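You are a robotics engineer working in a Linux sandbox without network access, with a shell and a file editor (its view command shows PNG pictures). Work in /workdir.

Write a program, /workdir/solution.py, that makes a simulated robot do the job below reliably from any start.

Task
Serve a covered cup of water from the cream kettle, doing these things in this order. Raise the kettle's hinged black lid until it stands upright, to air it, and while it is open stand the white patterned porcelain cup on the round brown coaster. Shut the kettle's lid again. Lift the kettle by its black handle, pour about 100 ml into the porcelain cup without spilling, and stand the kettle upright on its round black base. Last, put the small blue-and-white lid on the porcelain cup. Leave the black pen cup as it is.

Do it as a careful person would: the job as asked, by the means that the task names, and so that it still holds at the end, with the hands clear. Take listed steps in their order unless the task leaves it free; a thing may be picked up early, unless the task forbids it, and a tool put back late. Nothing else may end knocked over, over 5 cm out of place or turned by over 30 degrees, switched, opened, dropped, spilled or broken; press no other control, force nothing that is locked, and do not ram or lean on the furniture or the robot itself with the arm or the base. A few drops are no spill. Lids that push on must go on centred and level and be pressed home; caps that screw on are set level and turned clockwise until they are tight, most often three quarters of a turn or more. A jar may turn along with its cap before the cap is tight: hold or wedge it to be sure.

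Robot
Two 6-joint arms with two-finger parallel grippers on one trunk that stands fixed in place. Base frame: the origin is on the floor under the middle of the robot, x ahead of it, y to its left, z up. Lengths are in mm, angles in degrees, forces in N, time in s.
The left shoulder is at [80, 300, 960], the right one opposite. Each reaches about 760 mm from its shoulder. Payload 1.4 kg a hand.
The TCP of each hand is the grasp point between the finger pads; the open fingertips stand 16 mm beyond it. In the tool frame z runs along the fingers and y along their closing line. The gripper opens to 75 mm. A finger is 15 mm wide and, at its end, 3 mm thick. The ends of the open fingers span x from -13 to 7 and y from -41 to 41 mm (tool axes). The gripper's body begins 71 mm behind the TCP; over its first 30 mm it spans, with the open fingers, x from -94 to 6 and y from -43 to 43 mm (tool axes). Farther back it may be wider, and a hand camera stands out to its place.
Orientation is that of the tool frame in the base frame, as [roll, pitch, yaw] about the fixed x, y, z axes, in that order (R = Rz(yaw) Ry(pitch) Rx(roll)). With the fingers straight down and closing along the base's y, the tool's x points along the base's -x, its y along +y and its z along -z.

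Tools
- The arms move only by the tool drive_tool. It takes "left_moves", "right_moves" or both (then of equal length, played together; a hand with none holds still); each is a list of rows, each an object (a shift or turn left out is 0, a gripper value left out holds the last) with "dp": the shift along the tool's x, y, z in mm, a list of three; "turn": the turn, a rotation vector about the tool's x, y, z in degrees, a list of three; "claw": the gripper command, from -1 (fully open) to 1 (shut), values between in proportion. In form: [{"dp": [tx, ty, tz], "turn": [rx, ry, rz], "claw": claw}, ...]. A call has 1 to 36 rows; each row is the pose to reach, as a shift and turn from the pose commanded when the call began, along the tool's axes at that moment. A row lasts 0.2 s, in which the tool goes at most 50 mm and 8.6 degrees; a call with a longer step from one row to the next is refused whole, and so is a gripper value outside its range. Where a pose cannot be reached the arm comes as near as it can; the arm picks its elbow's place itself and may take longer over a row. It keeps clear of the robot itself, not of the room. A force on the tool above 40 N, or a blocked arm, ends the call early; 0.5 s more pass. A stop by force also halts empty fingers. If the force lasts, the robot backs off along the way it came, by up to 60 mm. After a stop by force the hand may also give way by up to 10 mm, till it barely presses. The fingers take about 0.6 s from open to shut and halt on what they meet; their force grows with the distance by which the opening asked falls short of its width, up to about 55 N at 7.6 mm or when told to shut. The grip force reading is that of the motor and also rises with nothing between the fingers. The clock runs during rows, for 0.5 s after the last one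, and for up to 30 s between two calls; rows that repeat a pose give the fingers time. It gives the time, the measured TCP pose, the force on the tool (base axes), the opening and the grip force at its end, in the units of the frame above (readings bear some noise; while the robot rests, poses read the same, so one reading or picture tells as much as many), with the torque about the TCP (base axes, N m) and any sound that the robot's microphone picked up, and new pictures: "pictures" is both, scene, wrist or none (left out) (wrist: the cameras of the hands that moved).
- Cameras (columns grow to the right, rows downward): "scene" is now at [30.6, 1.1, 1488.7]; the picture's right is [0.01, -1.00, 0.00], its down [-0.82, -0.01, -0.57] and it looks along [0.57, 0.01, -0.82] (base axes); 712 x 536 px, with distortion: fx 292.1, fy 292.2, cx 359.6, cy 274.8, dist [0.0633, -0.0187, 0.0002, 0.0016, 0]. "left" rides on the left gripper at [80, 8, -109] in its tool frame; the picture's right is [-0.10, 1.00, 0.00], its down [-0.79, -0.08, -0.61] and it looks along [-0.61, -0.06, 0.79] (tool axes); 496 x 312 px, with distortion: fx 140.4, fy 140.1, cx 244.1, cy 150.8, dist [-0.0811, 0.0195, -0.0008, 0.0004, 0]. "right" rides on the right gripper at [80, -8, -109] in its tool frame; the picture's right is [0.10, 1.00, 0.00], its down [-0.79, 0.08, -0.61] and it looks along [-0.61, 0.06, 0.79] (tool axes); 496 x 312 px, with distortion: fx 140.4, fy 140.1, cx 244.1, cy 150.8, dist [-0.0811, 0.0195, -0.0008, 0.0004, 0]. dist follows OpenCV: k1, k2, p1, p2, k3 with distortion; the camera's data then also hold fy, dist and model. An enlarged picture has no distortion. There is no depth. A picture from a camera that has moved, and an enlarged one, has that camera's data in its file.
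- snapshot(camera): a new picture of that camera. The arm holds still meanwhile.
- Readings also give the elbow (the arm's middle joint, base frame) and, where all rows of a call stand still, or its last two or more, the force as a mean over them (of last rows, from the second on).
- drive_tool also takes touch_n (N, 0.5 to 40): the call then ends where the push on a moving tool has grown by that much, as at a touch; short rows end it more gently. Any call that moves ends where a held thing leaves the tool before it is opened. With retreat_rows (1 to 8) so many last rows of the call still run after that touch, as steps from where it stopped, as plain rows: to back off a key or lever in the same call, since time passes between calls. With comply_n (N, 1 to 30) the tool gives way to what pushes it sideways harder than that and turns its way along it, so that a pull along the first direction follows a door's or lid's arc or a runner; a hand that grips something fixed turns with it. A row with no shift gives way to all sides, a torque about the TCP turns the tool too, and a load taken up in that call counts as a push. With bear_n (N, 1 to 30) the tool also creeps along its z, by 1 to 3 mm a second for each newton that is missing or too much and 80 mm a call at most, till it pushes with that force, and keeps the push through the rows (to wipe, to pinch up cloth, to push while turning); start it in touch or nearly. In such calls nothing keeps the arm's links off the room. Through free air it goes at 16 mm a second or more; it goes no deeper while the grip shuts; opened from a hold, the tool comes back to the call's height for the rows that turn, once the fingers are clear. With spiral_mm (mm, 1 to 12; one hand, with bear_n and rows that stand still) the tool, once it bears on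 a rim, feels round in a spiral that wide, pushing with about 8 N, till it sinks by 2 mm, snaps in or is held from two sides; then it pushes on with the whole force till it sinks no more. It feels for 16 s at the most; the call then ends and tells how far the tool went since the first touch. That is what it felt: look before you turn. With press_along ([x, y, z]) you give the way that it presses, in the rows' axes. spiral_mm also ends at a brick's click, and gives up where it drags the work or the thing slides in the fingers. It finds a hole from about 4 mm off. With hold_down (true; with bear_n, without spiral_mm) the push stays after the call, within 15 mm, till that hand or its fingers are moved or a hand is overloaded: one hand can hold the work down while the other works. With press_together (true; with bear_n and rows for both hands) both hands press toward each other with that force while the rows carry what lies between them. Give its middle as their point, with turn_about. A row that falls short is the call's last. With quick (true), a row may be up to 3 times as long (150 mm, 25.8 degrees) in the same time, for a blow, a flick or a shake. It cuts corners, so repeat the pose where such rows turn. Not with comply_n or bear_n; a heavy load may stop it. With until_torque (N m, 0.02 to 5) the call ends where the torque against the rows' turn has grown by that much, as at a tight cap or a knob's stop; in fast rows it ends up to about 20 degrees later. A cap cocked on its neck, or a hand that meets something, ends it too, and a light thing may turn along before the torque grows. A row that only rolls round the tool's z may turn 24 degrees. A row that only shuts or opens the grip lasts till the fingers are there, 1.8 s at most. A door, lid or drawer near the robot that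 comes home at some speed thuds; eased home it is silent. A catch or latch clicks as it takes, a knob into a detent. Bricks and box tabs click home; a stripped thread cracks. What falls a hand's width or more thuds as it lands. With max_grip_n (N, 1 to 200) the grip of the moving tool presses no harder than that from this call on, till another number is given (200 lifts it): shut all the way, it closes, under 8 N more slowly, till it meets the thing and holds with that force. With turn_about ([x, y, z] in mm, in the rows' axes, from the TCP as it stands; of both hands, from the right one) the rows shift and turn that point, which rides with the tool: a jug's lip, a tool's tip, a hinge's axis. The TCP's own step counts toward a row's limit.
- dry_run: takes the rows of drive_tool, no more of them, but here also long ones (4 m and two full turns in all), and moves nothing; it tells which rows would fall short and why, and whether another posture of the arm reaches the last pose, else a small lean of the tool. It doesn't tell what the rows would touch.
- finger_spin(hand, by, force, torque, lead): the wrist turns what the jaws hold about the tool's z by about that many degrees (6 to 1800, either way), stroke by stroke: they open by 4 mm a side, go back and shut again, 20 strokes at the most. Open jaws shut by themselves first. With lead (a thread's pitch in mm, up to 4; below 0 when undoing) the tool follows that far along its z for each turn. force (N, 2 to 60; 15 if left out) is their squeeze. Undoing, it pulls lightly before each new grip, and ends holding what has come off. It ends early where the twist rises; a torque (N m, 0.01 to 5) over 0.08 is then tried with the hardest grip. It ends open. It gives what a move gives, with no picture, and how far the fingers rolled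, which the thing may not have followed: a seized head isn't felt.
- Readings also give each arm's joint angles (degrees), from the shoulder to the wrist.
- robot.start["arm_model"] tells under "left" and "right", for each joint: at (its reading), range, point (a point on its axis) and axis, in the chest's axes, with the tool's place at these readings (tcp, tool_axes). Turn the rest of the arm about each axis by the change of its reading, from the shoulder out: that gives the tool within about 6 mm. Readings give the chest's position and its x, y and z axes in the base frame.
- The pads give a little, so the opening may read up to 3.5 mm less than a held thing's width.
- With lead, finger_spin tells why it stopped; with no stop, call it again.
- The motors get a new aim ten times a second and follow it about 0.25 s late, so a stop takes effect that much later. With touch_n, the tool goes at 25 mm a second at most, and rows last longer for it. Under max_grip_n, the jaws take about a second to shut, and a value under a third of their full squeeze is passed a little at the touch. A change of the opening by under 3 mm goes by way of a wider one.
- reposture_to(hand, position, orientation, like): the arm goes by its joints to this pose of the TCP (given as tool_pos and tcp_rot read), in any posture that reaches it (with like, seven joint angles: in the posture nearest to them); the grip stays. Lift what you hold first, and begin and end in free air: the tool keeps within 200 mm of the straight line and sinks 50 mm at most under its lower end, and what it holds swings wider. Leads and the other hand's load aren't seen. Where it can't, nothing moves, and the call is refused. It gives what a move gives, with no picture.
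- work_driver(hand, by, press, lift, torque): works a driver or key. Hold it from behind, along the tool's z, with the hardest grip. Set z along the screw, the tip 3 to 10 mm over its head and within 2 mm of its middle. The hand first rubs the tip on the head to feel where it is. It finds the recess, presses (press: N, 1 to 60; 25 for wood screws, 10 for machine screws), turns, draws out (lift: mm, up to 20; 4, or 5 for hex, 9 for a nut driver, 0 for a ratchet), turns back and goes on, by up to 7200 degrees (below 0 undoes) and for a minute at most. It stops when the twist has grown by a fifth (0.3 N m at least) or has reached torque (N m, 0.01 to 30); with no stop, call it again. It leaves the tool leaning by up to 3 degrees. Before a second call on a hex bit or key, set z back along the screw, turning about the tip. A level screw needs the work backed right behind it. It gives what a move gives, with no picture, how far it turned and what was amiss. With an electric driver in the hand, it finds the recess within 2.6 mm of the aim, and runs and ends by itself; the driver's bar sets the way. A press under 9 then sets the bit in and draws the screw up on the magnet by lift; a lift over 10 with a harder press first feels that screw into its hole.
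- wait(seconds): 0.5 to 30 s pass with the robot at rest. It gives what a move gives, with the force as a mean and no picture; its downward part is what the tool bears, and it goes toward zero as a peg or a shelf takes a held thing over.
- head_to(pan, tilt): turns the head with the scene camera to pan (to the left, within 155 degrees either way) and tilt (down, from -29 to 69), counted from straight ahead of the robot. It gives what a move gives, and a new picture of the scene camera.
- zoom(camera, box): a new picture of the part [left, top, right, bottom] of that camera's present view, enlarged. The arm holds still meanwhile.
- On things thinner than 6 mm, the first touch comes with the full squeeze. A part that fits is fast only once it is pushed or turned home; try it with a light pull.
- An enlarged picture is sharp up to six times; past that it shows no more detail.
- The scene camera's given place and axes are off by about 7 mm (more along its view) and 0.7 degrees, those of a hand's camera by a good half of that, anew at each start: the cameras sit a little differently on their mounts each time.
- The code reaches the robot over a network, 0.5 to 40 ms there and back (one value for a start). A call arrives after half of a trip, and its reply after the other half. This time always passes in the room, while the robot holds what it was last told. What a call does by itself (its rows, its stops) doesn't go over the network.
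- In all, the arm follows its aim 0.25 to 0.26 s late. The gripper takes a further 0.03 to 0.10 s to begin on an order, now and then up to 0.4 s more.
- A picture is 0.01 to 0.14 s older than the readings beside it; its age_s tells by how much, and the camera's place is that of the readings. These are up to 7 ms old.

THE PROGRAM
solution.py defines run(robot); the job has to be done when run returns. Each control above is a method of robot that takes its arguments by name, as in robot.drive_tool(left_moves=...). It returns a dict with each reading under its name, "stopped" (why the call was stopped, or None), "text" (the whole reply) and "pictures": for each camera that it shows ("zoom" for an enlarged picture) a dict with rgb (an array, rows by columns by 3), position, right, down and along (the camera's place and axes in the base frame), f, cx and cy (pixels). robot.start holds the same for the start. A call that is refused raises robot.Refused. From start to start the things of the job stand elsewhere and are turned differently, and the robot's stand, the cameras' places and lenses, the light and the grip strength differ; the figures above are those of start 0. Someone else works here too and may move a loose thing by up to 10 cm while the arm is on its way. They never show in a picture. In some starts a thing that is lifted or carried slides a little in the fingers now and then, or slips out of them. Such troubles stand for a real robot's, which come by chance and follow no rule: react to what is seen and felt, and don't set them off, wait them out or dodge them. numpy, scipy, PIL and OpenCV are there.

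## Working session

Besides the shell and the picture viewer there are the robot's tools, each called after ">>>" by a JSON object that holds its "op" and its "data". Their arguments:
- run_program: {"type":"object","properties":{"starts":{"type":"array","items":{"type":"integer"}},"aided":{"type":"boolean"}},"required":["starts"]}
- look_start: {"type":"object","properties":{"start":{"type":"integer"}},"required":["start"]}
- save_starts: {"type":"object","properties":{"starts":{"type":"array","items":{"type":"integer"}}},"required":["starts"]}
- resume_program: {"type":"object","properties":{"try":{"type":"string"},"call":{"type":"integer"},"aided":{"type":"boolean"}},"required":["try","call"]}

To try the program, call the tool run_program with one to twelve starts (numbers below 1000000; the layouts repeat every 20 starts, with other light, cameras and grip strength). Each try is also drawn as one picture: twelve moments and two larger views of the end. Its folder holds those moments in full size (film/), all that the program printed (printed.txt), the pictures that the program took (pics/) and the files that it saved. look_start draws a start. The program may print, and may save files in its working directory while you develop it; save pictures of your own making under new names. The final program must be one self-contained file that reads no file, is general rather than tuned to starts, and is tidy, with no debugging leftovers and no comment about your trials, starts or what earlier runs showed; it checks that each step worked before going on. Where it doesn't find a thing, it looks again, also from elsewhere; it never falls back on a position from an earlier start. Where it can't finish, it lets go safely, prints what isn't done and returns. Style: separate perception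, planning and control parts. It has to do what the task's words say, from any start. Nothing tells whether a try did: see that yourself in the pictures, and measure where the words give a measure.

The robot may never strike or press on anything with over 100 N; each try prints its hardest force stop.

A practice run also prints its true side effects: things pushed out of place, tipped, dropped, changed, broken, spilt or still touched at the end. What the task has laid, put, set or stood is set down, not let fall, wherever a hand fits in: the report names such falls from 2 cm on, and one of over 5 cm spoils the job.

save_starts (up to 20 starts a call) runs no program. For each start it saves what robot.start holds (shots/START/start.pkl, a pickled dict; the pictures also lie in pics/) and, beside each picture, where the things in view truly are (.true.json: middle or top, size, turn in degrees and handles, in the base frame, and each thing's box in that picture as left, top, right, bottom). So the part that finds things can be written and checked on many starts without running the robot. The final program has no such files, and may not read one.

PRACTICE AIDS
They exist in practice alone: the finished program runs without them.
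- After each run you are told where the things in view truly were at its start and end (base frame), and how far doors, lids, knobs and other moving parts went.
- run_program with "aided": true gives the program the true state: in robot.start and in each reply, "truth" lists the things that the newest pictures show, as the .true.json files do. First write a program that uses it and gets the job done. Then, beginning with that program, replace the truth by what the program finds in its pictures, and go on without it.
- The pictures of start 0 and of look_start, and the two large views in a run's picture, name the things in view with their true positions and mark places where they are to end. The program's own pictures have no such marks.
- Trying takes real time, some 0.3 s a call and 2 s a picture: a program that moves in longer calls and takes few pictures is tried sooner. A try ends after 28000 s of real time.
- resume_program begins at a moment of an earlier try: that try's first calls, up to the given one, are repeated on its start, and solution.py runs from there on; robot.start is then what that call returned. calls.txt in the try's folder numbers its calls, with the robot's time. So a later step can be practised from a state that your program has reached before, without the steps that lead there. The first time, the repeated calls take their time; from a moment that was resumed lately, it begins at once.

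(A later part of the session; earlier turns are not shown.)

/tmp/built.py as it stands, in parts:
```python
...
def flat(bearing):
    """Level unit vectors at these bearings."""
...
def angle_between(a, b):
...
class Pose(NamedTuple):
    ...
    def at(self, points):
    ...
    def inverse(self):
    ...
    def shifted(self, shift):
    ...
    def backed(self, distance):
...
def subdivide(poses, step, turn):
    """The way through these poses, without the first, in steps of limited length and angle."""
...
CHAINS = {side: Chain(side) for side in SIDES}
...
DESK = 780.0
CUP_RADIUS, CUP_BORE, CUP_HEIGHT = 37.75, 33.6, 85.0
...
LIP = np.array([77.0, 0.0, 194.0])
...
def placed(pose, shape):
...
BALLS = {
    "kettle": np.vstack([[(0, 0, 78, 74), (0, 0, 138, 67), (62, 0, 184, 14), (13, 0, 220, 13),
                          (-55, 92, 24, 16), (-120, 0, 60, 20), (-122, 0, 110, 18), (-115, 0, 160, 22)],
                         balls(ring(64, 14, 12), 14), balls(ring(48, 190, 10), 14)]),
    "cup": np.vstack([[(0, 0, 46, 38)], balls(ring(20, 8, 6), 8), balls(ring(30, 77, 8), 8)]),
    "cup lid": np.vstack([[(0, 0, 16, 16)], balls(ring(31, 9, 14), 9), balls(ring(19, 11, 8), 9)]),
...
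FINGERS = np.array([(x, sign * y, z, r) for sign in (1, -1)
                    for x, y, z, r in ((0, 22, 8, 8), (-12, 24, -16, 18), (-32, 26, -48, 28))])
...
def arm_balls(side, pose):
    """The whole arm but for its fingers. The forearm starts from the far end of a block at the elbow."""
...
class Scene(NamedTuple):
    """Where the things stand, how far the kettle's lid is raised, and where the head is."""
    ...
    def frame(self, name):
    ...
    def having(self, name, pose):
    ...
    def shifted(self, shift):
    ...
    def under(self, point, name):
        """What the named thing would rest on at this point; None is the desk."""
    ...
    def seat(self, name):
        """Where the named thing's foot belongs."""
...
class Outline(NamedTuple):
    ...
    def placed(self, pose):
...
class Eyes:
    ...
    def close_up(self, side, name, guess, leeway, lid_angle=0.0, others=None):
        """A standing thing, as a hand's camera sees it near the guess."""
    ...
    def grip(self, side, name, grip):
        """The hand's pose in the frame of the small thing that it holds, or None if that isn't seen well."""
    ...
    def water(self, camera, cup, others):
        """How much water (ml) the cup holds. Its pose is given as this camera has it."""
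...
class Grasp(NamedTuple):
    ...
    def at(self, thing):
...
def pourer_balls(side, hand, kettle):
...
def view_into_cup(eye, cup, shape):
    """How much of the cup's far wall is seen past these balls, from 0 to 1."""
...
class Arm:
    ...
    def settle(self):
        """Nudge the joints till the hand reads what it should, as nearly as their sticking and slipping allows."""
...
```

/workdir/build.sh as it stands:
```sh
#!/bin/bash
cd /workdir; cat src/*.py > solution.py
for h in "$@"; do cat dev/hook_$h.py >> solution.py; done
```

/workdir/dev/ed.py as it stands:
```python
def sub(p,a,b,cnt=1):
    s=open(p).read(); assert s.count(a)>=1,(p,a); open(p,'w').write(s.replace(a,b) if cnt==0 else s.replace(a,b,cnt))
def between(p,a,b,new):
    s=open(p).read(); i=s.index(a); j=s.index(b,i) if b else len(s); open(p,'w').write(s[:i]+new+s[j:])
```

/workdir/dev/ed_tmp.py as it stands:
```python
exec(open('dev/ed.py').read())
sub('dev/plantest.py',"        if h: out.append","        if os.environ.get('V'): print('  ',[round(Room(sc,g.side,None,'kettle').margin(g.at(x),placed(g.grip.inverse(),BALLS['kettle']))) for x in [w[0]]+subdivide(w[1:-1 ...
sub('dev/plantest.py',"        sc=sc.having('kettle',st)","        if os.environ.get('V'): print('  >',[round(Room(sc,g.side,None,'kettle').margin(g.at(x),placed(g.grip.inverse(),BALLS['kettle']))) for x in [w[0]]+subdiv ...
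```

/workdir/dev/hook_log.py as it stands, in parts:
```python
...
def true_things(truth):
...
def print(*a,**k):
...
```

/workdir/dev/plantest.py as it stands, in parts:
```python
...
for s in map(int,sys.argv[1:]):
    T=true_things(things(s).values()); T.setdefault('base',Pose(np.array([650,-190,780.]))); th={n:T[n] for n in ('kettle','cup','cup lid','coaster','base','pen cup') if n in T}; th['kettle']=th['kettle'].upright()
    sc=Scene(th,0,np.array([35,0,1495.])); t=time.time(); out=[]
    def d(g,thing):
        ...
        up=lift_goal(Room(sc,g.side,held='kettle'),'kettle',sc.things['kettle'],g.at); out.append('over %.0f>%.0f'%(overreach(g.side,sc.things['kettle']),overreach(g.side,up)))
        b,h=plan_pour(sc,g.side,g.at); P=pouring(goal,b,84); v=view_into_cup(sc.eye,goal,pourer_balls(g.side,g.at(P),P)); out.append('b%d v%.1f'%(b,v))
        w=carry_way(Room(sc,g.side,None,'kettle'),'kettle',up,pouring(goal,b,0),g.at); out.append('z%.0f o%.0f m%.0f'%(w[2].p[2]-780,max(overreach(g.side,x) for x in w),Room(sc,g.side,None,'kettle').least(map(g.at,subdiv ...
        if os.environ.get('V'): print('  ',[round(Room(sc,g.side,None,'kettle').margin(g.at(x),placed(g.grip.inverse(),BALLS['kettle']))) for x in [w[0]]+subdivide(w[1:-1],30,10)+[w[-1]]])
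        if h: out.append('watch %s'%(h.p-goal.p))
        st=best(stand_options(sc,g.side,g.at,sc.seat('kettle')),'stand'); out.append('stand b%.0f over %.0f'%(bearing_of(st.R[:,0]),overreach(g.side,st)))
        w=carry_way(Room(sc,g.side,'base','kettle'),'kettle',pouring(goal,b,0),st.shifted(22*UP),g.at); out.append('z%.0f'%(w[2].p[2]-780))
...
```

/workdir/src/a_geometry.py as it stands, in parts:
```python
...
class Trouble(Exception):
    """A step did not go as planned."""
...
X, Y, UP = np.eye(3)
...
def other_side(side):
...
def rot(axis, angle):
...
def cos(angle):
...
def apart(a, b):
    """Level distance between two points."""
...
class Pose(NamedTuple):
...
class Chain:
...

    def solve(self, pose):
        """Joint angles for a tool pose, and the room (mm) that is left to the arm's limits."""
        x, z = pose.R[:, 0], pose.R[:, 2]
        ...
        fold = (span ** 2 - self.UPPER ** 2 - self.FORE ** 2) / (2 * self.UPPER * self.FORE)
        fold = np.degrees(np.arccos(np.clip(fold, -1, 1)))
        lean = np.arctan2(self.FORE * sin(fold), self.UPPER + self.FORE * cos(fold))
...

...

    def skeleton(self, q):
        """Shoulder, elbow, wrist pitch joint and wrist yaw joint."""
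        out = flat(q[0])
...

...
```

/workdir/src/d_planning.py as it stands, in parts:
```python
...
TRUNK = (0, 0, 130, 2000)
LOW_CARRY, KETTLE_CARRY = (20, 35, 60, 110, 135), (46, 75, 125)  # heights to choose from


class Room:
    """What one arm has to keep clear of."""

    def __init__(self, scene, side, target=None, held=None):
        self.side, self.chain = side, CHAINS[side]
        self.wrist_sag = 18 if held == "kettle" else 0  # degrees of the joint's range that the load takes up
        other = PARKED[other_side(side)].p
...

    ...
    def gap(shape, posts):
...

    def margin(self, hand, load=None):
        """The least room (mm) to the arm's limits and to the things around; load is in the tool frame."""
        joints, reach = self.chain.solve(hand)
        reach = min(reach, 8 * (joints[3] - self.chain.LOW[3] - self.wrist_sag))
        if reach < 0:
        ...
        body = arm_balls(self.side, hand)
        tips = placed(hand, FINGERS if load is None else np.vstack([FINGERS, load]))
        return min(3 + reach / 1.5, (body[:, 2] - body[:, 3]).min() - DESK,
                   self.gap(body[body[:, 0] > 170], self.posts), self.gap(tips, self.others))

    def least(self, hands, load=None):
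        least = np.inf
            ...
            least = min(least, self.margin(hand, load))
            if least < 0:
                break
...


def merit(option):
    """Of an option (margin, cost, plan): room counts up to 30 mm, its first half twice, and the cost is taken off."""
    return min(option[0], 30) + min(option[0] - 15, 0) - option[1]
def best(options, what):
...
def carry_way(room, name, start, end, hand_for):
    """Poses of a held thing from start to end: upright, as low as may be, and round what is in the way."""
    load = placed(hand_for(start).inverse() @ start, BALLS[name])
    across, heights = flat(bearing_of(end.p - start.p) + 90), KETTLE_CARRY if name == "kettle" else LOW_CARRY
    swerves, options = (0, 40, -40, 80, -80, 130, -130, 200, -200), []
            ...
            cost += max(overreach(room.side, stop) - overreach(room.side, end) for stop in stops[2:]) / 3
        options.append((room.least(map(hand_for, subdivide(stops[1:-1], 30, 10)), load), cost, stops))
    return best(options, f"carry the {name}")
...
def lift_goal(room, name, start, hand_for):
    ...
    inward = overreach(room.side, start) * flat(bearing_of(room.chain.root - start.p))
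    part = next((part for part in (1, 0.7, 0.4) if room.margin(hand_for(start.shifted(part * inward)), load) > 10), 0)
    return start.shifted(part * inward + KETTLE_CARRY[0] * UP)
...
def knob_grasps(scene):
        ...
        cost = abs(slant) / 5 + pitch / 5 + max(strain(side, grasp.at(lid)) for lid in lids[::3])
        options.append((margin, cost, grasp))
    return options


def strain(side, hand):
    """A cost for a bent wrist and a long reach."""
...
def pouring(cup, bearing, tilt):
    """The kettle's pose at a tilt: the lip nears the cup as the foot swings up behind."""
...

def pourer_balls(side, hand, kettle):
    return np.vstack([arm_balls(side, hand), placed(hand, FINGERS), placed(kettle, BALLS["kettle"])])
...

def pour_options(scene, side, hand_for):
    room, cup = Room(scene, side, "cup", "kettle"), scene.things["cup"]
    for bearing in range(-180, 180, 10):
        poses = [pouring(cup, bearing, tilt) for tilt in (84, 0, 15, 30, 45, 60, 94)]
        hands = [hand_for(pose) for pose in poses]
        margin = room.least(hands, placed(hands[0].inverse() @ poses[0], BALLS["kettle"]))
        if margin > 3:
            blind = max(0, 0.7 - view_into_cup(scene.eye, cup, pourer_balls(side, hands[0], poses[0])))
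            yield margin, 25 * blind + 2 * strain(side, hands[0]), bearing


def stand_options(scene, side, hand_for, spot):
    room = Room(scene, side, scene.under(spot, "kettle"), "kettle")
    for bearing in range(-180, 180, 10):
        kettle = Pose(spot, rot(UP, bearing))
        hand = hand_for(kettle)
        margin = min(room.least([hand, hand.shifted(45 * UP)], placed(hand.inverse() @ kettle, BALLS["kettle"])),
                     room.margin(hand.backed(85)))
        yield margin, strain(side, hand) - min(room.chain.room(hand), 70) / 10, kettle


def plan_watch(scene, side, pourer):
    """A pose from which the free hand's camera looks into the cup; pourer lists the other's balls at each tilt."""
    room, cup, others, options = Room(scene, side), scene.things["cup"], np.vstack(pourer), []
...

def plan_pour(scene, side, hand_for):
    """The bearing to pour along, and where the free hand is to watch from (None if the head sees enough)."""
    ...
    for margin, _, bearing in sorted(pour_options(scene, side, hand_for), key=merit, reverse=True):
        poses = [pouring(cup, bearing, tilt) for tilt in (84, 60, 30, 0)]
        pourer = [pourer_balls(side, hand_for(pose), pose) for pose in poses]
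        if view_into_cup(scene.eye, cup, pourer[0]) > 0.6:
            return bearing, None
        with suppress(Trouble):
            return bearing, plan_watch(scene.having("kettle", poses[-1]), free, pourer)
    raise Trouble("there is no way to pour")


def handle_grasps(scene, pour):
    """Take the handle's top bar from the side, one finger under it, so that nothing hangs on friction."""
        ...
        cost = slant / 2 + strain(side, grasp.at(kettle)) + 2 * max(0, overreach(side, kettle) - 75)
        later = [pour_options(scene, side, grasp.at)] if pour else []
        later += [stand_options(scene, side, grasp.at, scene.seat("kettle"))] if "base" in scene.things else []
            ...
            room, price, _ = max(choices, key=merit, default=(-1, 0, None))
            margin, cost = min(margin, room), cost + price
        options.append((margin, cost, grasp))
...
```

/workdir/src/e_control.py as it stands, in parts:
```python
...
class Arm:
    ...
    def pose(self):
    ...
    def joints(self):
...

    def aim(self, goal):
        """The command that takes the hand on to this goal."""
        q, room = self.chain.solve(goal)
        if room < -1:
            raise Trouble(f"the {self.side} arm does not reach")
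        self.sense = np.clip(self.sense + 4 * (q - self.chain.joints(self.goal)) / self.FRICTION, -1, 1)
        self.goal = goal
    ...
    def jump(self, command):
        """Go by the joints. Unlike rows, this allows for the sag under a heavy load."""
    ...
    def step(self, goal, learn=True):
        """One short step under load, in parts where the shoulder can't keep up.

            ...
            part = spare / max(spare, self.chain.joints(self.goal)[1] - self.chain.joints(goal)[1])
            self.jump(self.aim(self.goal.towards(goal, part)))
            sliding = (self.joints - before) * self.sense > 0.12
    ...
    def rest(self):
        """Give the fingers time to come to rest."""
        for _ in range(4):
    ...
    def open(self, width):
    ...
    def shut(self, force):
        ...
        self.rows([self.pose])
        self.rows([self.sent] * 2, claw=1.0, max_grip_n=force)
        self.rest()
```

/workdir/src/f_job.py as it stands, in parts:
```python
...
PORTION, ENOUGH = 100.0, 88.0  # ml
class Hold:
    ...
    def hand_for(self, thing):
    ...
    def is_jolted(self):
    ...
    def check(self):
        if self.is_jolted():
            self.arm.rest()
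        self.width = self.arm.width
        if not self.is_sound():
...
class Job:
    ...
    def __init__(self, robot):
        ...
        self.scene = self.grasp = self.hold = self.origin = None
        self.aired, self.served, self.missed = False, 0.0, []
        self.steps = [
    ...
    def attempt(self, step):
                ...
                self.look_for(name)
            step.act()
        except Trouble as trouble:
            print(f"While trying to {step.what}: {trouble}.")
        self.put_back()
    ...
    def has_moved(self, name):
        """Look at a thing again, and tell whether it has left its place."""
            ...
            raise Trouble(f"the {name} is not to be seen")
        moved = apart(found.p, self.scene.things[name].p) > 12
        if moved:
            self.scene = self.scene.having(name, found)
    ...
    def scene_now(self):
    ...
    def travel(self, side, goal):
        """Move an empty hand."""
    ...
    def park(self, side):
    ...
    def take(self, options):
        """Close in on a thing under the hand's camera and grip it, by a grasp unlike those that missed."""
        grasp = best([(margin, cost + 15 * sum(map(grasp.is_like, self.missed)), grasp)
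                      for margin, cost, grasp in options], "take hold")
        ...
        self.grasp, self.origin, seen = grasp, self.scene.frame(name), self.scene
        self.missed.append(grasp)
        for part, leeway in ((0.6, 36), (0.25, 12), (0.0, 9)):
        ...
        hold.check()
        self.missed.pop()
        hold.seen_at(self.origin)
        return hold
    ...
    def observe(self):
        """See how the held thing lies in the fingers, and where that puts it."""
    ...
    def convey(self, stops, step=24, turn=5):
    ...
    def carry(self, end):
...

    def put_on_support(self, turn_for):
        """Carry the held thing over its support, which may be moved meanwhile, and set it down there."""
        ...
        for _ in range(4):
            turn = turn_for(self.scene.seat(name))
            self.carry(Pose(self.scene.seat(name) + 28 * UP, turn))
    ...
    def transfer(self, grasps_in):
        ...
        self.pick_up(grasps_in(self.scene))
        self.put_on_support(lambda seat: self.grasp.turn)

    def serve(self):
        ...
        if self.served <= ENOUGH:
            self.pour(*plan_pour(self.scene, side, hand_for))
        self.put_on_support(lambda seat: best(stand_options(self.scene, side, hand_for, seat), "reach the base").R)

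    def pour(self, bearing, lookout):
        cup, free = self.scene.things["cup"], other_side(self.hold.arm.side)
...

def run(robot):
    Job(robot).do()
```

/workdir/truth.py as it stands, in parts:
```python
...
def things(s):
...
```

View /workdir/pics/m.png

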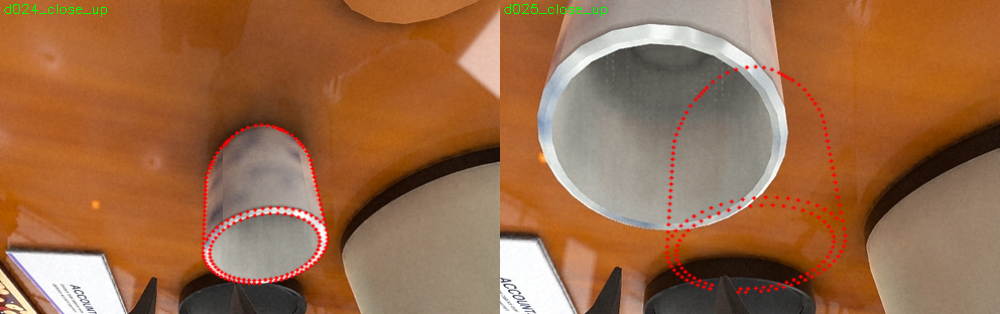

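```bash
cd /workdir && python - <<'E'
exec(open('dev/ed.py').read())
p='src/a_geometry.py'
sub(p,'''    def solve(self, pose):
''','''    def solve(self, pose, least_fold=0):
''')
sub(p,'np.clip(fold, -1, 1)))','np.clip(fold, -1, cos(least_fold))))')
sub(p,'''    def skeleton(self, q):
''','''    def nearest(self, pose):
        """The pose, or as near to it as the arm comes without being stretched straight."""
        return self.pose(self.solve(pose, 14)[0])

    def skeleton(self, q):
''')
p='src/e_control.py'
sub(p,'''        q, room = self.chain.solve(goal)
        if room < -1:
            raise Trouble(f"the {self.side} arm does not reach")
''','''        goal = self.reachable(goal)
        q = self.chain.joints(goal)
''')
sub(p,'''    def aim(self, goal):
''','''    def reachable(self, goal):
        near = self.chain.nearest(goal)
        if self.chain.room(near) < -1 or near.gap(goal)[0] > 15:
            raise Trouble(f"the {self.side} arm does not reach")
        return near

    def aim(self, goal):
''')
between(p,'        """One short step under load','            self.jump(self.aim(self.goal.towards','''        """One short step under load, in parts where the shoulder can't keep up or the arm would swing.

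        From the joints that slid it learns what the load model misses."""
        goal, part = self.reachable(goal), 0
        while part < 1:
            before, change = self.joints, self.chain.joints(goal) - self.chain.joints(self.goal)
            spare = np.clip(self.SHOULDER_LEAD - before[1] + self.chain.joints(self.sent)[1], 0.4, 3)
            part = 1 / np.ceil(max(1, -change[1] / spare, change[1] / 2.6, abs(change[2]) / 5.5))
''')
sub(p,'''max_grip_n=force)
        self.rest()
''','''max_grip_n=force)
''')
sub(p,'"""Give the fingers time to come to rest."""','"""Give the arm and the fingers time to come to rest."""')
p='src/f_job.py'
sub(p,'''        if self.is_jolted():
            self.arm.rest()
        self.width''','''        self.arm.rest()
        self.width''')
sub(p,'''        moved = apart(found.p, self.scene.things[name].p) > 12
''','''        moved = name not in self.scene.things or apart(found.p, self.scene.things[name].p) > 12
''')
sub(p,'self.aired, self.served, self.missed = False, 0.0, []','self.aired, self.served, self.tried = False, 0.0, []')
sub(p,'''            step.act()
''','''            step.act()
            self.tried.clear()
''')
sub(p,'by a grasp unlike those that missed."""','by a grasp unlike those tried in vain."""')
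sub(p,'cost + 15 * sum(map(grasp.is_like, self.missed))','cost + 10 * sum(map(grasp.is_like, self.tried))')
sub(p,'self.missed.append(grasp)','self.tried.append(grasp)')
sub(p,'''        self.missed.pop()
''','')
sub(p,'self.pour(*plan_pour(self.scene, side, hand_for))','self.pour(*best([best_pour(self.scene, side, hand_for)], "pour"))')
sub(p,'''        self.put_on_support(lambda seat: best(stand_options(self.scene, side, hand_for, seat), "reach the base").R)
''','''        self.put_on_support(lambda: best(stand_options(self.scene, side, hand_for), "reach the base with this arm").R)
''')
sub(p,'self.put_on_support(lambda seat: self.grasp.turn)','self.put_on_support(lambda: self.grasp.turn)')
sub(p,'def put_on_support(self, turn_for):','def put_on_support(self, choose_turn):')
sub(p,'turn = turn_for(self.scene.seat(name))','turn = choose_turn()')
p='src/d_planning.py'
sub(p,'''def stand_options(scene, side, hand_for, spot):
    room = Room(scene, side, scene.under(spot, "kettle"), "kettle")
''','''def stand_options(scene, side, hand_for):
    room = Room(scene, side, "base", "kettle")
''')
sub(p,'kettle = Pose(spot, rot(UP, bearing))','kettle = Pose(scene.seat("kettle"), rot(UP, bearing))')
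between(p,'def plan_pour(','        poses = [pouring(cup, bearing, tilt) for tilt in (84, 60','''def best_pour(scene, side, hand_for):
    """Its plan is the bearing to pour along, and where the free hand is to watch from (None if the head can)."""
    cup, free = scene.things["cup"], other_side(side)
    for margin, cost, bearing in sorted(pour_options(scene, side, hand_for), key=merit, reverse=True):
''')
sub(p,'return bearing, None','return margin, cost, (bearing, None)')
sub(p,'return bearing, plan_watch(scene.having("kettle", poses[-1]), free, pourer)','return margin, cost, (bearing, plan_watch(scene.having("kettle", poses[-1]), free, pourer))')
sub(p,'''    raise Trouble("there is no way to pour")
''','''    return NO_WAY
''')
between(p,'        later = [pour_options(','        options.append((margin, cost, grasp))\n    return options\n\n\n' if False else '            margin, cost = min(margin, room), cost + price','''        stand = max(stand_options(scene, side, grasp.at), key=merit) if "base" in scene.things else NO_WAY
        later = [best_pour(scene, side, grasp.at), max(stand, HAND_OVER, key=merit)] if pour else [stand]
        for room, price, _ in later:
''')
sub(p,'''LOW_CARRY, KETTLE_CARRY = (20, 35, 60, 110, 135), (46, 75, 125)  # heights to choose from
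''','''LOW_CARRY, KETTLE_CARRY = (20, 35, 60, 110, 135), (46, 75, 125)  # heights to choose from

# An option is (margin, cost, plan). To hand over is to stand the kettle down for the other arm to take it on.
NO_WAY, HAND_OVER = (-1, 0, None), (30, 25, None)
''')
sub(p,'"""Of an option (margin, cost, plan): room counts up to 30 mm, its first half twice, and the cost is taken off."""','"""The margin counts up to 30 mm, its first half twice, and the cost is taken off."""')
p='dev/plantest.py'
sub(p,'b,h=plan_pour(sc,g.side,g.at);','mm,_,(b,h)=best_pour(sc,g.side,g.at); out.append("pm%.0f"%mm);')
sub(p,'np.array([650,-190,780.])','np.array([724,-219,780.])')
sub(p,"        st=best(stand_options(sc,g.side,g.at,sc.seat('kettle')),'stand');","        if max(stand_options(sc,g.side,g.at),key=merit)[0]<=3: g=best(handle_grasps(sc,False),'handle2'); out.append('HANDOVER '+d(g,sc.things['kettle']))\n        st=best(stand_options(sc,g.side,g.at),'stand');")
E
./build.sh log; sed -n '/^def handle_grasps/,$p' src/d_planning.py; sed -n '/def step/,/def settle/p' src/e_control.py; cd /tmp; (python /workdir/dev/plantest.py 0 1 2 3 4 5 6 7 8 9 > p1.txt &  python /workdir/dev/plantest.py 10 11 12 13 14 15 16 17 18 19 > p2.txt; wait); cat p1.txt p2.txt | sed 's/knob.*| handle /handle /; s/| lid .* z/| z/'
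```

```text
def handle_grasps(scene, pour):
    """Take the handle's top bar from the side, one finger under it, so that nothing hangs on friction."""
    kettle, options = scene.things["kettle"], []
    for side, hand, slant in product(SIDES, (1, -1), (2, 12)):
        grip = Pose(TOP_BAR, tool_axes(-hand * (90 - slant), 0, hand * 90)).backed(slant / 3 - 1.5)
        grasp = Grasp(side, grip, -85 * UP, "kettle")
        margin = Room(scene, side, "kettle").least([grasp.at(kettle), grasp.before(kettle)])
        if margin < 0:
            continue
        cost = slant / 2 + strain(side, grasp.at(kettle)) + 2 * max(0, overreach(side, kettle) - 75)
        stand = max(stand_options(scene, side, grasp.at), key=merit) if "base" in scene.things else NO_WAY
        later = [best_pour(scene, side, grasp.at), max(stand, HAND_OVER, key=merit)] if pour else [stand]
        for room, price, _ in later:
            margin, cost = min(margin, room), cost + price
        options.append((margin, cost, grasp))
    return options


    def step(self, goal, learn=True):
        """One short step under load, in parts where the shoulder can't keep up or the arm would swing.

        From the joints that slid it learns what the load model misses."""
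        goal, part = self.reachable(goal), 0
        while part < 1:
            before, change = self.joints, self.chain.joints(goal) - self.chain.joints(self.goal)
            spare = np.clip(self.SHOULDER_LEAD - before[1] + self.chain.joints(self.sent)[1], 0.4, 3)
            part = 1 / np.ceil(max(1, -change[1] / spare, change[1] / 2.6, abs(change[2]) / 5.5))
            self.jump(self.aim(self.goal.towards(goal, part)))
            sliding = (self.joints - before) * self.sense > 0.12
            missed = self.chain.joints(self.sent) - self.joints - self.lead(self.joints) - self.trim
            self.trim = self.trim + 0.3 * learn * sliding * missed

    def settle(self):
0 handle r h2 p-0 R56 | over 78>23 | pm32 | b130 v1.0 | z125 o23 m33 | stand b70 over 94 | z52 | z115 1s
1 handle r h2 p-0 R56 | over 35>0 | pm26 | b130 v1.0 | z52 o42 m18 | stand b90 over 46 | z52 | z115 1s
2 handle r h2 p-0 R56 | over 78>0 | pm11 | b140 v1.0 | z52 o7 m11 | stand b70 over 94 | z52 | z115 1s
3 handle l h2 p-0 R52 | over 0>0 | pm4 | b30 v0.0 | z125 o0 m21 | watch [   2.1 -102.2  324.7] | stand b40 over 94 | z75 | z115 4s
4 handle l h2 p-0 R56 | over 0>0 | pm22 | b30 v0.0 | z75 o0 m15 | watch [ 50.1 -82.2 321.6] | stand b40 over 86 | z125 | z115 2s
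5 handle r h2 p-0 R56 | over 62>0 | pm34 | b130 v1.0 | z125 o0 m32 | stand b90 over 61 | z52 | z115 1s
6 handle l h2 p-0 R56 | over 0>0 | pm29 | b40 v0.0 | z125 o0 m31 | watch [ 36.7 -85.7 321.6] | stand b40 over 99 | z125 | z115 2s
7 handle l h2 p-0 R56 | over 0>0 | pm6 | b20 v0.0 | z125 o0 m22 | watch [  8.8 -98.  324.7] | stand b40 over 99 | z75 | z115 4s
8 handle l h2 p-0 R34 | over 0>0 | pm6 | b30 v0.0 | z125 o0 m22 | watch [   3.6 -101.2  324.7] | stand b50 over 102 | z75 | z115 3s
9 handle r h12 p-0 R56 | over 78>0 | pm25 | b90 v1.0 | z125 o0 m32 | stand b70 over 94 | z52 | z115 1s
10 handle r h2 p-0 R56 | over 62>0 | pm19 | b130 v1.0 | z125 o0 m28 | stand b90 over 61 | z52 | z115 1s
11 handle r h2 p-0 R56 | over 78>47 | pm22 | b110 v1.0 | z125 o47 m32 | stand b70 over 94 | z75 | z115 1s
12 handle l h-1 p-0 R40 | over 0>0 | pm29 | b-150 v1.0 | z52 o0 m35 | HANDOVER r h-1 p-0 R53 | stand b-80 over 0 | TROUBLE there is no way to carry the kettle 2s
13 handle r h12 p-0 R56 | over 78>0 | pm25 | b90 v1.0 | z125 o0 m32 | stand b70 over 94 | z52 | z115 1s
14 handle r h2 p-0 R56 | over 78>0 | pm21 | b120 v1.0 | z125 o0 m32 | stand b70 over 94 | z75 | z115 1s
15 handle r h2 p-0 R41 | over 0>0 | pm15 | b140 v1.0 | z52 o0 m15 | stand b60 over 103 | z52 | z115 2s
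16 handle r h2 p-0 R56 | over 78>0 | pm19 | b130 v1.0 | z125 o0 m23 | stand b70 over 94 | z52 | z115 1s
17 handle l h2 p-0 R56 | over 0>0 | pm20 | b40 v0.0 | z125 o0 m24 | watch [ 40.4 -84.6 321.6] | stand b50 over 67 | z125 | z115 2s
18 handle r h2 p-0 R56 | over 78>23 | pm20 | b120 v1.0 | z125 o23 m32 | stand b70 over 94 | z75 | z115 1s
19 handle r h2 p-0 R56 | over 62>0 | pm34 | b130 v1.0 | z125 o0 m32 | stand b90 over 61 | z52 | z115 1s
```

```bash
cd /tmp && cat > /tmp/po.py <<'E'
import sys; S=list(map(int,sys.argv[1:])); sys.argv=['x']
exec(open('/workdir/dev/plantest.py').read())
def why(room,hand,load):
    q,reach=room.chain.solve(hand); body=arm_balls(room.side,hand); tips=placed(hand,np.vstack([FINGERS,load]))
    o=[(3+reach/1.5,'reach%s'%np.round(q)),(3+8*(q[3]+70)/1.5,'wrist'),((body[:,2]-body[:,3]).min()-DESK,'desk')]
    for nm,sh,posts in (('body',body,room.posts),('tips',tips,room.others)):
        for k in range(len(sh)):
            if nm=='tips' or sh[k,0]>170:
                for p in posts: o.append((room.gap(sh[k:k+1],p[None]),'%s%d%s-post%s'%(nm,k,np.round(sh[k]),np.round(p))))
    return min(o)
for s in S:
    T=true_things(things(s).values()); th={n:T[n] for n in ('kettle','cup','cup lid','coaster','base','pen cup') if n in T}
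    sc=Scene(th,0,np.array([35,0,1495.])); sc=sc.having('cup',Pose(sc.seat('cup'))); g=best(handle_grasps(sc,True),''); cup=sc.things['cup']
    print(s,g.side,cup.p); room=Room(sc,g.side,'cup','kettle')
    for b in range(-180,180,10):
        r=min((*why(room,g.at(pouring(cup,b,t)),placed(g.grip.inverse(),BALLS['kettle'])),t) for t in (0,15,30,45,60,84,94))
        if r[0]>-15:
            poses=[pouring(cup,b,t) for t in (84,60,30,0)]; pr=[pourer_balls(g.side,g.at(p),p) for p in poses]; v=view_into_cup(sc.eye,cup,pr[0]); w=''
            if v<.6:
                try: plan_watch(sc.having('kettle',poses[-1]),other_side(g.side),pr); w='watch ok'
                except Trouble: w='NO watch'
            print('   ',b,round(r[0]),*r[1:],'v%.1f'%v,w)
E
python po.py 3 7 8 2 15
```

```text
3 left [480. 161. 788.]
    10 -5 reach[-12. -43. 181. -48. -66.  90.] 0 v0.0 watch ok
    20 -4 reach[-37. -36. 180. -54. -31.  90.] 0 v0.0 watch ok
    30 4 reach[-54. -17. 174. -67.  -4.  90.] 0 v0.0 watch ok
    40 -6 wrist 0 v0.0 watch ok
    50 0 wrist 0 v0.0 watch ok
    60 16 body15[ 171.   77. 1057.   42.]-post[   0.    0.  130. 2000.] 15 v0.0 NO watch
    70 19 body26[ 176.   69. 1102.   39.]-post[   0.    0.  130. 2000.] 0 v0.1 NO watch
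    80 20 tips23[517.   0. 846.  14.]-post[516. -15.  10. 812.] 0 v0.0 NO watch
    90 16 body14[ 190.   89. 1190.   64.]-post[   0.    0.  130. 2000.] 0 v0.0 NO watch
    100 24 tips14[513. -25. 850.  14.]-post[516. -15.  10. 812.] 60 v0.0 NO watch
    110 21 reach[-52.  66.  51. -27.  74.  90.] 0 v0.0 NO watch
    120 -6 reach[-48.  85.  14.  -8.  80.  90.] 0 v0.0 NO watch
7 left [529. 158. 788.]
    10 5 reach[-10. -16. 174. -68. -68.  90.] 0 v0.0 watch ok
    20 6 reach[-28. -15. 173. -68. -40.  90.] 0 v0.0 watch ok
    30 -4 wrist 0 v0.0 watch ok
    40 -5 wrist 0 v0.0 watch ok
    50 9 wrist 0 v0.0 NO watch
    60 34 wrist 0 v0.2 NO watch
    70 18 body14[ 171.  125. 1218.   64.]-post[   0.    0.  130. 2000.] 0 v0.2 NO watch
    80 24 body14[ 192.  104. 1200.   64.]-post[   0.    0.  130. 2000.] 0 v0.0 NO watch
    90 22 tips21[561. -49. 846.  14.]-post[553. -68.  10. 812.] 0 v0.0 NO watch
    100 21 tips20[567. -55. 846.  14.]-post[553. -68.  10. 812.] 0 v0.0 NO watch
    110 -2 reach[-48.  85.  14.  -8.  70.  90.] 0 v0.0 NO watch
8 left [500. 170. 788.]
    10 -2 reach[ -7. -30. 179. -59. -71.  90.] 0 v0.0 watch ok
    20 -2 reach[-30. -28. 178. -60. -38.  90.] 0 v0.0 watch ok
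    30 6 reach[-47. -15. 173. -68. -11.  90.] 0 v0.0 watch ok
    40 -7 wrist 0 v0.0 watch ok
    50 0 wrist 0 v0.0 NO watch
    60 20 tips23[479.   6. 846.  14.]-post[486.  16.  10. 812.] 0 v0.1 NO watch
    70 22 tips22[468. -80. 899.  14.]-post[ 515. -135.   38.  886.] 30 v0.1 NO watch
    80 5 tips22[512. -82. 899.  14.]-post[ 515. -135.   38.  886.] 30 v0.0 NO watch
    90 -14 tips11[ 500. -102.  892.   20.]-post[ 515. -135.   38.  886.] 0 v0.0 NO watch
    100 -7 tips11[547. -98. 892.  20.]-post[ 515. -135.   38.  886.] 0 v0.0 NO watch
    110 -2 tips10[496. -87. 889.  16.]-post[ 515. -135.   38.  886.] 15 v0.0 NO watch
    120 -10 reach[-46.  85.  14.  -8.  78.  90.] 0 v0.0 NO watch
2 right [ 531. -144.  788.]
    40 3 wrist 0 v0.0 watch ok
    50 6 reach[ 16. -14. 173. -69. -54.  90.] 0 v0.0 watch ok
    60 1 wrist 0 v0.0 watch ok
    70 -7 wrist 0 v0.5 watch ok
    80 1 wrist 0 v1.0 
    90 6 tips22[ 586. -390.  899.   14.]-post[ 615. -435.   38.  886.] 30 v1.0 
    100 -12 tips11[ 578. -412.  892.   20.]-post[ 615. -435.   38.  886.] 0 v1.0 
    110 -14 tips11[ 624. -400.  892.   20.]-post[ 615. -435.   38.  886.] 0 v1.0 
    120 4 tips10[ 571. -398.  889.   16.]-post[ 615. -435.   38.  886.] 15 v1.0 
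    130 -5 tips10[ 615. -387.  889.   16.]-post[ 615. -435.   38.  886.] 15 v1.0 
    140 11 reach[-14.  72.  38. -21.  66.  90.] 0 v1.0 
15 right [ 443. -247.  788.]
    40 -15 reach[   1. -101.  181.   10.  -49.   90.] 0 v0.0 watch ok
    50 -8 reach[-34. -69. 183. -24.  -4.  90.] 0 v0.0 watch ok
    60 -1 reach[-46. -26. 178. -62.  18.  90.] 0 v0.7 
    70 -4 wrist 0 v1.0 
    80 -3 wrist 0 v1.0 
    90 0 tips22[ 498. -493.  899.   14.]-post[ 515. -535.   38.  886.] 30 v1.0 
    100 -14 tips11[ 490. -515.  892.   20.]-post[ 515. -535.   38.  886.] 0 v1.0 
    110 -14 tips11[ 536. -503.  892.   20.]-post[ 515. -535.   38.  886.] 0 v1.0 
    120 -7 tips10[ 483. -501.  889.   16.]-post[ 515. -535.   38.  886.] 15 v1.0 
    130 -7 tips10[ 527. -490.  889.   16.]-post[ 515. -535.   38.  886.] 15 v1.0 
    140 15 reach[-27.  57.  68. -36.  79.  90.] 0 v1.0 
    150 7 reach[-23.  68.  47. -25.  85.  90.] 0 v1.0 
```

```bash
cd /workdir && grep -n 'pouring\|def best_pour' src/*.py dev/plantest.py | cut -c1-190
```

```text
src/d_planning.py:217:def pouring(cup, bearing, tilt):
src/d_planning.py:238:        poses = [pouring(cup, bearing, tilt) for tilt in (84, 0, 15, 30, 45, 60, 94)]
src/d_planning.py:276:def best_pour(scene, side, hand_for):
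src/d_planning.py:280:        poses = [pouring(cup, bearing, tilt) for tilt in (84, 60, 30, 0)]
src/f_job.py:330:        self.carry(pouring(cup, bearing, 0))
src/f_job.py:343:            self.convey([pouring(cup, bearing, tilt) for tilt in (30, 60, 68)])
src/f_job.py:345:            self.convey([pouring(cup, bearing, 72)])
src/f_job.py:347:            self.meter(gauge, lambda tilt: pouring(cup, bearing, tilt), 72)
src/f_job.py:350:            self.convey([pouring(cup, bearing, back) for back in (60, 30) if back <= tilt])
src/f_job.py:351:        self.convey([pouring(cup, bearing, 0)])
dev/plantest.py:18:        mm,_,(b,h)=best_pour(sc,g.side,g.at); out.append("pm%.0f"%mm); P=pouring(goal,b,84); v=view_into_cup(sc.eye,goal,pourer_balls(g.side,g.at(P),P)); out.append('b%d v
dev/plantest.py:19:        w=carry_way(Room(sc,g.side,None,'kettle'),'kettle',up,pouring(goal,b,0),g.at); out.append('z%.0f o%.0f m%.0f'%(w[2].p[2]-780,max(overreach(g.side,x) for x in w),Ro
dev/plantest.py:24:        w=carry_way(Room(sc,g.side,'base','kettle'),'kettle',pouring(goal,b,0),st.shifted(22*UP),g.at); out.append('z%.0f'%(w[2].p[2]-780))
```

```bash
cd /workdir && python - <<'E'
exec(open('dev/ed.py').read())
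p='src/d_planning.py'
sub(p,'        self.side, self.chain = side, CHAINS[side]\n','        self.side, self.chain, self.held = side, CHAINS[side], held\n')
sub(p,'''    def margin(self, hand, load=None):
        """The least room (mm) to the arm's limits and to the things around; load is in the tool frame."""
''','''    def margin(self, hand, load=None):
        """The least room (mm) to the arm's limits and to the things around; load is the held thing's pose."""
''')
sub(p,'''        tips = placed(hand, FINGERS if load is None else np.vstack([FINGERS, load]))
''','''        tips = np.vstack([placed(hand, FINGERS)] + ([placed(load, BALLS[self.held])] if load else []))
''')
between(p,'    def least(self, hands, load=None):','            if least < 0:','''    def least(self, poses, hand_for=None):
        """The least margin at these poses: of the hand or, with hand_for, of the thing that it holds."""
        least = np.inf
        for pose in poses:
            least = min(least, self.margin(hand_for(pose), pose) if hand_for else self.margin(pose))
''')
sub(p,'''    load = placed(hand_for(start).inverse() @ start, BALLS[name])
    across, heights''','''    across, heights''')
sub(p,'room.least(map(hand_for, subdivide(stops[1:-1], 30, 10)), load)','room.least(subdivide(stops[1:-1], 30, 10), hand_for)')
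sub(p,'''    load = placed(hand_for(start).inverse() @ start, BALLS[name])
    inward''','''    inward''')
sub(p,'room.margin(hand_for(start.shifted(part * inward)), load) > 10','room.least([start.shifted(part * inward)], hand_for) > 10')
between(p,'def pouring(cup, bearing, tilt):','def pourer_balls','''class Pour(NamedTuple):
    """A way to tip the kettle over a cup. While it is tipped, it swings round the cup on to its bearing."""
    cup: Pose
    bearing: float
    swing: float = 0.0
    lookout: Pose = None  # where the free hand watches from if the head can't

    def at(self, tilt):
        """The kettle's pose: the lip nears the cup as the foot comes up behind."""
        bearing = self.bearing + np.interp(tilt, (0, 60), (self.swing, 0))
        R = rot(UP, bearing) @ rot(Y, tilt)
        lip = self.cup.p - np.interp(tilt, (0, 30, 60, 72), (75, 62, 26, 16)) * flat(bearing)
        lip[2] = max(self.cup.p[2] + CUP_HEIGHT + 26, DESK + 52 + LIP[2] * cos(tilt))
        return Pose(lip - R @ LIP, R)


''')
between(p,'def pour_options(','def plan_watch','''def pour_options(scene, side, hand_for):
    room, cup = Room(scene, side, "cup", "kettle"), scene.things["cup"]
    for bearing in range(-180, 180, 10):
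        pours = [Pour(cup, bearing, swing) for swing in range(-45, 46, 15)]
        tipped = room.least(map(pours[0].at, (84, 60, 94)), hand_for)
        if tipped > 3:
            kettle = pours[0].at(84)
            blind = max(0, 0.7 - view_into_cup(scene.eye, cup, pourer_balls(side, hand_for(kettle), kettle)))
            cost = 25 * blind + 2 * strain(side, hand_for(kettle))
            yield max(((min(tipped, room.least(map(pour.at, (0, 15, 30, 45)), hand_for)),
                        cost + abs(pour.swing) / 8, pour) for pour in pours), key=merit)


def stand_options(scene, side, hand_for):
    room = Room(scene, side, "base", "kettle")
    for bearing in range(-180, 180, 10):
        kettle = Pose(scene.seat("kettle"), rot(UP, bearing))
        hand = hand_for(kettle)
        margin = min(room.least([kettle, kettle.shifted(45 * UP)], hand_for), room.margin(hand.backed(85)))
        yield margin, strain(side, hand) - min(room.chain.room(hand), 70) / 10, kettle


''')
between(p,'def best_pour(','def handle_grasps','''def best_pour(scene, side, hand_for):
    """The best of the options that the head or the free hand can watch."""
    for margin, cost, pour in sorted(pour_options(scene, side, hand_for), key=merit, reverse=True):
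        poses = [pour.at(tilt) for tilt in (84, 60, 30, 0)]
        pourer = [pourer_balls(side, hand_for(pose), pose) for pose in poses]
        if view_into_cup(scene.eye, pour.cup, pourer[0]) > 0.6:
            return margin, cost, pour
        with suppress(Trouble):
            lookout = plan_watch(scene.having("kettle", poses[-1]), other_side(side), pourer)
            return margin, cost, pour._replace(lookout=lookout)
    return NO_WAY


''')
p='src/f_job.py'
sub(p,'self.pour(*best([best_pour(self.scene, side, hand_for)], "pour"))','self.fill(best([best_pour(self.scene, side, hand_for)], "pour"))')
between(p,'    def pour(self, bearing, lookout):','def run(robot)','''    def fill(self, pour):
        free = other_side(self.hold.arm.side)
        self.carry(pour.at(0))
        if pour.lookout:
            self.travel(free, pour.lookout)
        self.observe()
        if self.has_moved("cup"):
            raise Trouble("the cup has been moved")
        camera, cup = (free, self.eyes.close_up(free, "cup", pour.cup, 60)) if pour.lookout else ("scene", pour.cup)

        def gauge():
            return self.eyes.water(camera, cup, self.scene_now().things)

        self.served = gauge()
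        try:
            self.convey([pour.at(tilt) for tilt in (15, 30, 45, 60, 68)])
            self.observe()
            self.convey([pour.at(72)])
            self.hold.arm.settle()
            self.meter(gauge, pour, 72)
        finally:
            tilt = angle_between(self.hold.pose.R[:, 2], UP)
            self.convey([pour.at(back) for back in (60, 45, 30) if back <= tilt])
        self.convey([pour.at(15), pour.at(0)])
        self.park(free)

    def meter(self, gauge, pour, tilt):
        """Tip the kettle ever more slowly as the cup fills, allowing for the water that is on its way."""
        while tilt < 90:
            before, self.served = self.served, gauge()
            lack = PORTION - self.served - 0.6 * np.clip(self.served - before, 0, 20)
            if lack > 8:
                tilt += np.clip(lack / 40, 0.2, 1)
            else:
                self.convey([pour.at(tilt - 8), pour.at(68)])
                self.served = gauge()
                if self.served > ENOUGH:
                    return
                tilt -= 2
            self.convey([pour.at(tilt)])
        raise Trouble("no more water is seen to reach the cup")


''')
p='dev/plantest.py'
s=open(p).read()
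s=s.replace('mm,_,(b,h)=best_pour(sc,g.side,g.at); out.append("pm%.0f"%mm);','mm,_,PO=best_pour(sc,g.side,g.at); b,h=PO.bearing,PO.lookout; pouring=lambda a,b,t:PO.at(t); out.append("pm%.0f sw%d"%(mm,PO.swing));')
s=s.replace("least(map(g.at,subdivide(w[1:-1],20,10)),placed(g.grip.inverse(),BALLS['kettle']))","least(subdivide(w[1:-1],20,10),g.at)").replace("margin(g.at(x),placed(g.grip.inverse(),BALLS['kettle']))","margin(g.at(x),x)")
s=s.replace("out.append('HANDOVER '+d(g,sc.things['kettle']))","out.append('HANDOVER '+d(g,sc.things['kettle'])); pouring=lambda a,b,t:up")
open(p,'w').write(s)
E
./build.sh log; cd /tmp; (python /workdir/dev/plantest.py 0 1 2 3 4 5 6 7 8 9 > p1.txt &  python /workdir/dev/plantest.py 10 11 12 13 14 15 16 17 18 19 > p2.txt; wait); cat p1.txt p2.txt | sed 's/knob.*| handle /handle /; s/| lid .* z/| z/'
```

```text
0 handle r h2 p-0 R56 | over 78>23 | pm32 sw0 | b130 v1.0 | z125 o23 m33 | stand b70 over 94 | z52 | z115 1s
1 handle r h2 p-0 R56 | over 35>0 | pm26 sw0 | b130 v1.0 | z52 o42 m18 | stand b90 over 46 | z52 | z115 2s
2 handle r h12 p-0 R56 | over 78>0 | pm17 sw15 | b70 v1.0 | z125 o0 m32 | stand b70 over 94 | z125 | z115 2s
3 handle l h2 p-0 R52 | over 0>0 | pm18 sw30 | b40 v0.0 | z52 o0 m19 | watch [ 45.1 -81.4 321.6] | stand b40 over 94 | z75 | z115 6s
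4 handle l h2 p-0 R56 | over 0>0 | pm26 sw-15 | b40 v0.2 | z75 o0 m18 | watch [ 50.1 -82.2 321.6] | stand b40 over 86 | z125 | z115 2s
5 handle r h2 p-0 R56 | over 62>0 | pm34 sw0 | b130 v1.0 | z125 o0 m32 | stand b90 over 61 | z52 | z115 1s
6 handle l h2 p-0 R56 | over 0>0 | pm29 sw0 | b40 v0.0 | z125 o0 m31 | watch [ 36.7 -85.7 321.6] | stand b40 over 99 | z125 | z115 2s
7 handle l h12 p-0 R56 | over 0>0 | pm29 sw15 | b40 v0.0 | z52 o0 m20 | watch [ 60.6 -80.4 321.6] | stand b40 over 99 | z75 | z115 3s
8 handle l h12 p-0 R38 | over 0>0 | pm23 sw45 | b30 v0.0 | z75 o0 m15 | watch [ 54.7 -81.3 321.6] | stand b50 over 102 | z125 | z115 3s
9 handle r h12 p-0 R56 | over 78>0 | pm25 sw0 | b90 v1.0 | z125 o0 m32 | stand b70 over 94 | z52 | z115 2s
10 handle r h2 p-0 R56 | over 62>0 | pm19 sw0 | b130 v1.0 | z125 o0 m28 | stand b90 over 61 | z52 | z115 2s
11 handle r h12 p-0 R56 | over 78>47 | pm22 sw0 | b110 v1.0 | z125 o47 m32 | stand b70 over 94 | z75 | z115 2s
12 handle r h-1 p-0 R53 | over 0>0 | pm16 sw-15 | b-70 v0.0 | z52 o0 m10 | watch [ 79.4  50.9 321.6] | stand b-80 over 0 | z52 | z115 4s
13 handle r h12 p-0 R56 | over 78>0 | pm25 sw0 | b90 v1.0 | z125 o0 m32 | stand b70 over 94 | z52 | z115 2s
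14 handle r h2 p-0 R56 | over 78>0 | pm21 sw0 | b120 v1.0 | z125 o0 m32 | stand b70 over 94 | z75 | z115 2s
15 handle r h2 p-0 R41 | over 0>0 | pm15 sw0 | b140 v1.0 | z52 o0 m15 | stand b60 over 103 | z52 | z115 2s
16 handle r h2 p-0 R56 | over 78>0 | pm19 sw0 | b130 v1.0 | z125 o0 m23 | stand b70 over 94 | z52 | z115 2s
17 handle l h2 p-0 R56 | over 0>0 | pm25 sw15 | b20 v0.0 | z125 o0 m31 | watch [  2.1 -94.9 321.6] | stand b50 over 67 | z125 | z115 2s
18 handle r h2 p-0 R56 | over 78>23 | pm24 sw15 | b100 v1.0 | z125 o23 m32 | stand b70 over 94 | z75 | z115 2s
19 handle r h2 p-0 R56 | over 62>0 | pm34 sw0 | b130 v1.0 | z125 o0 m32 | stand b90 over 61 | z52 | z115 2s
```

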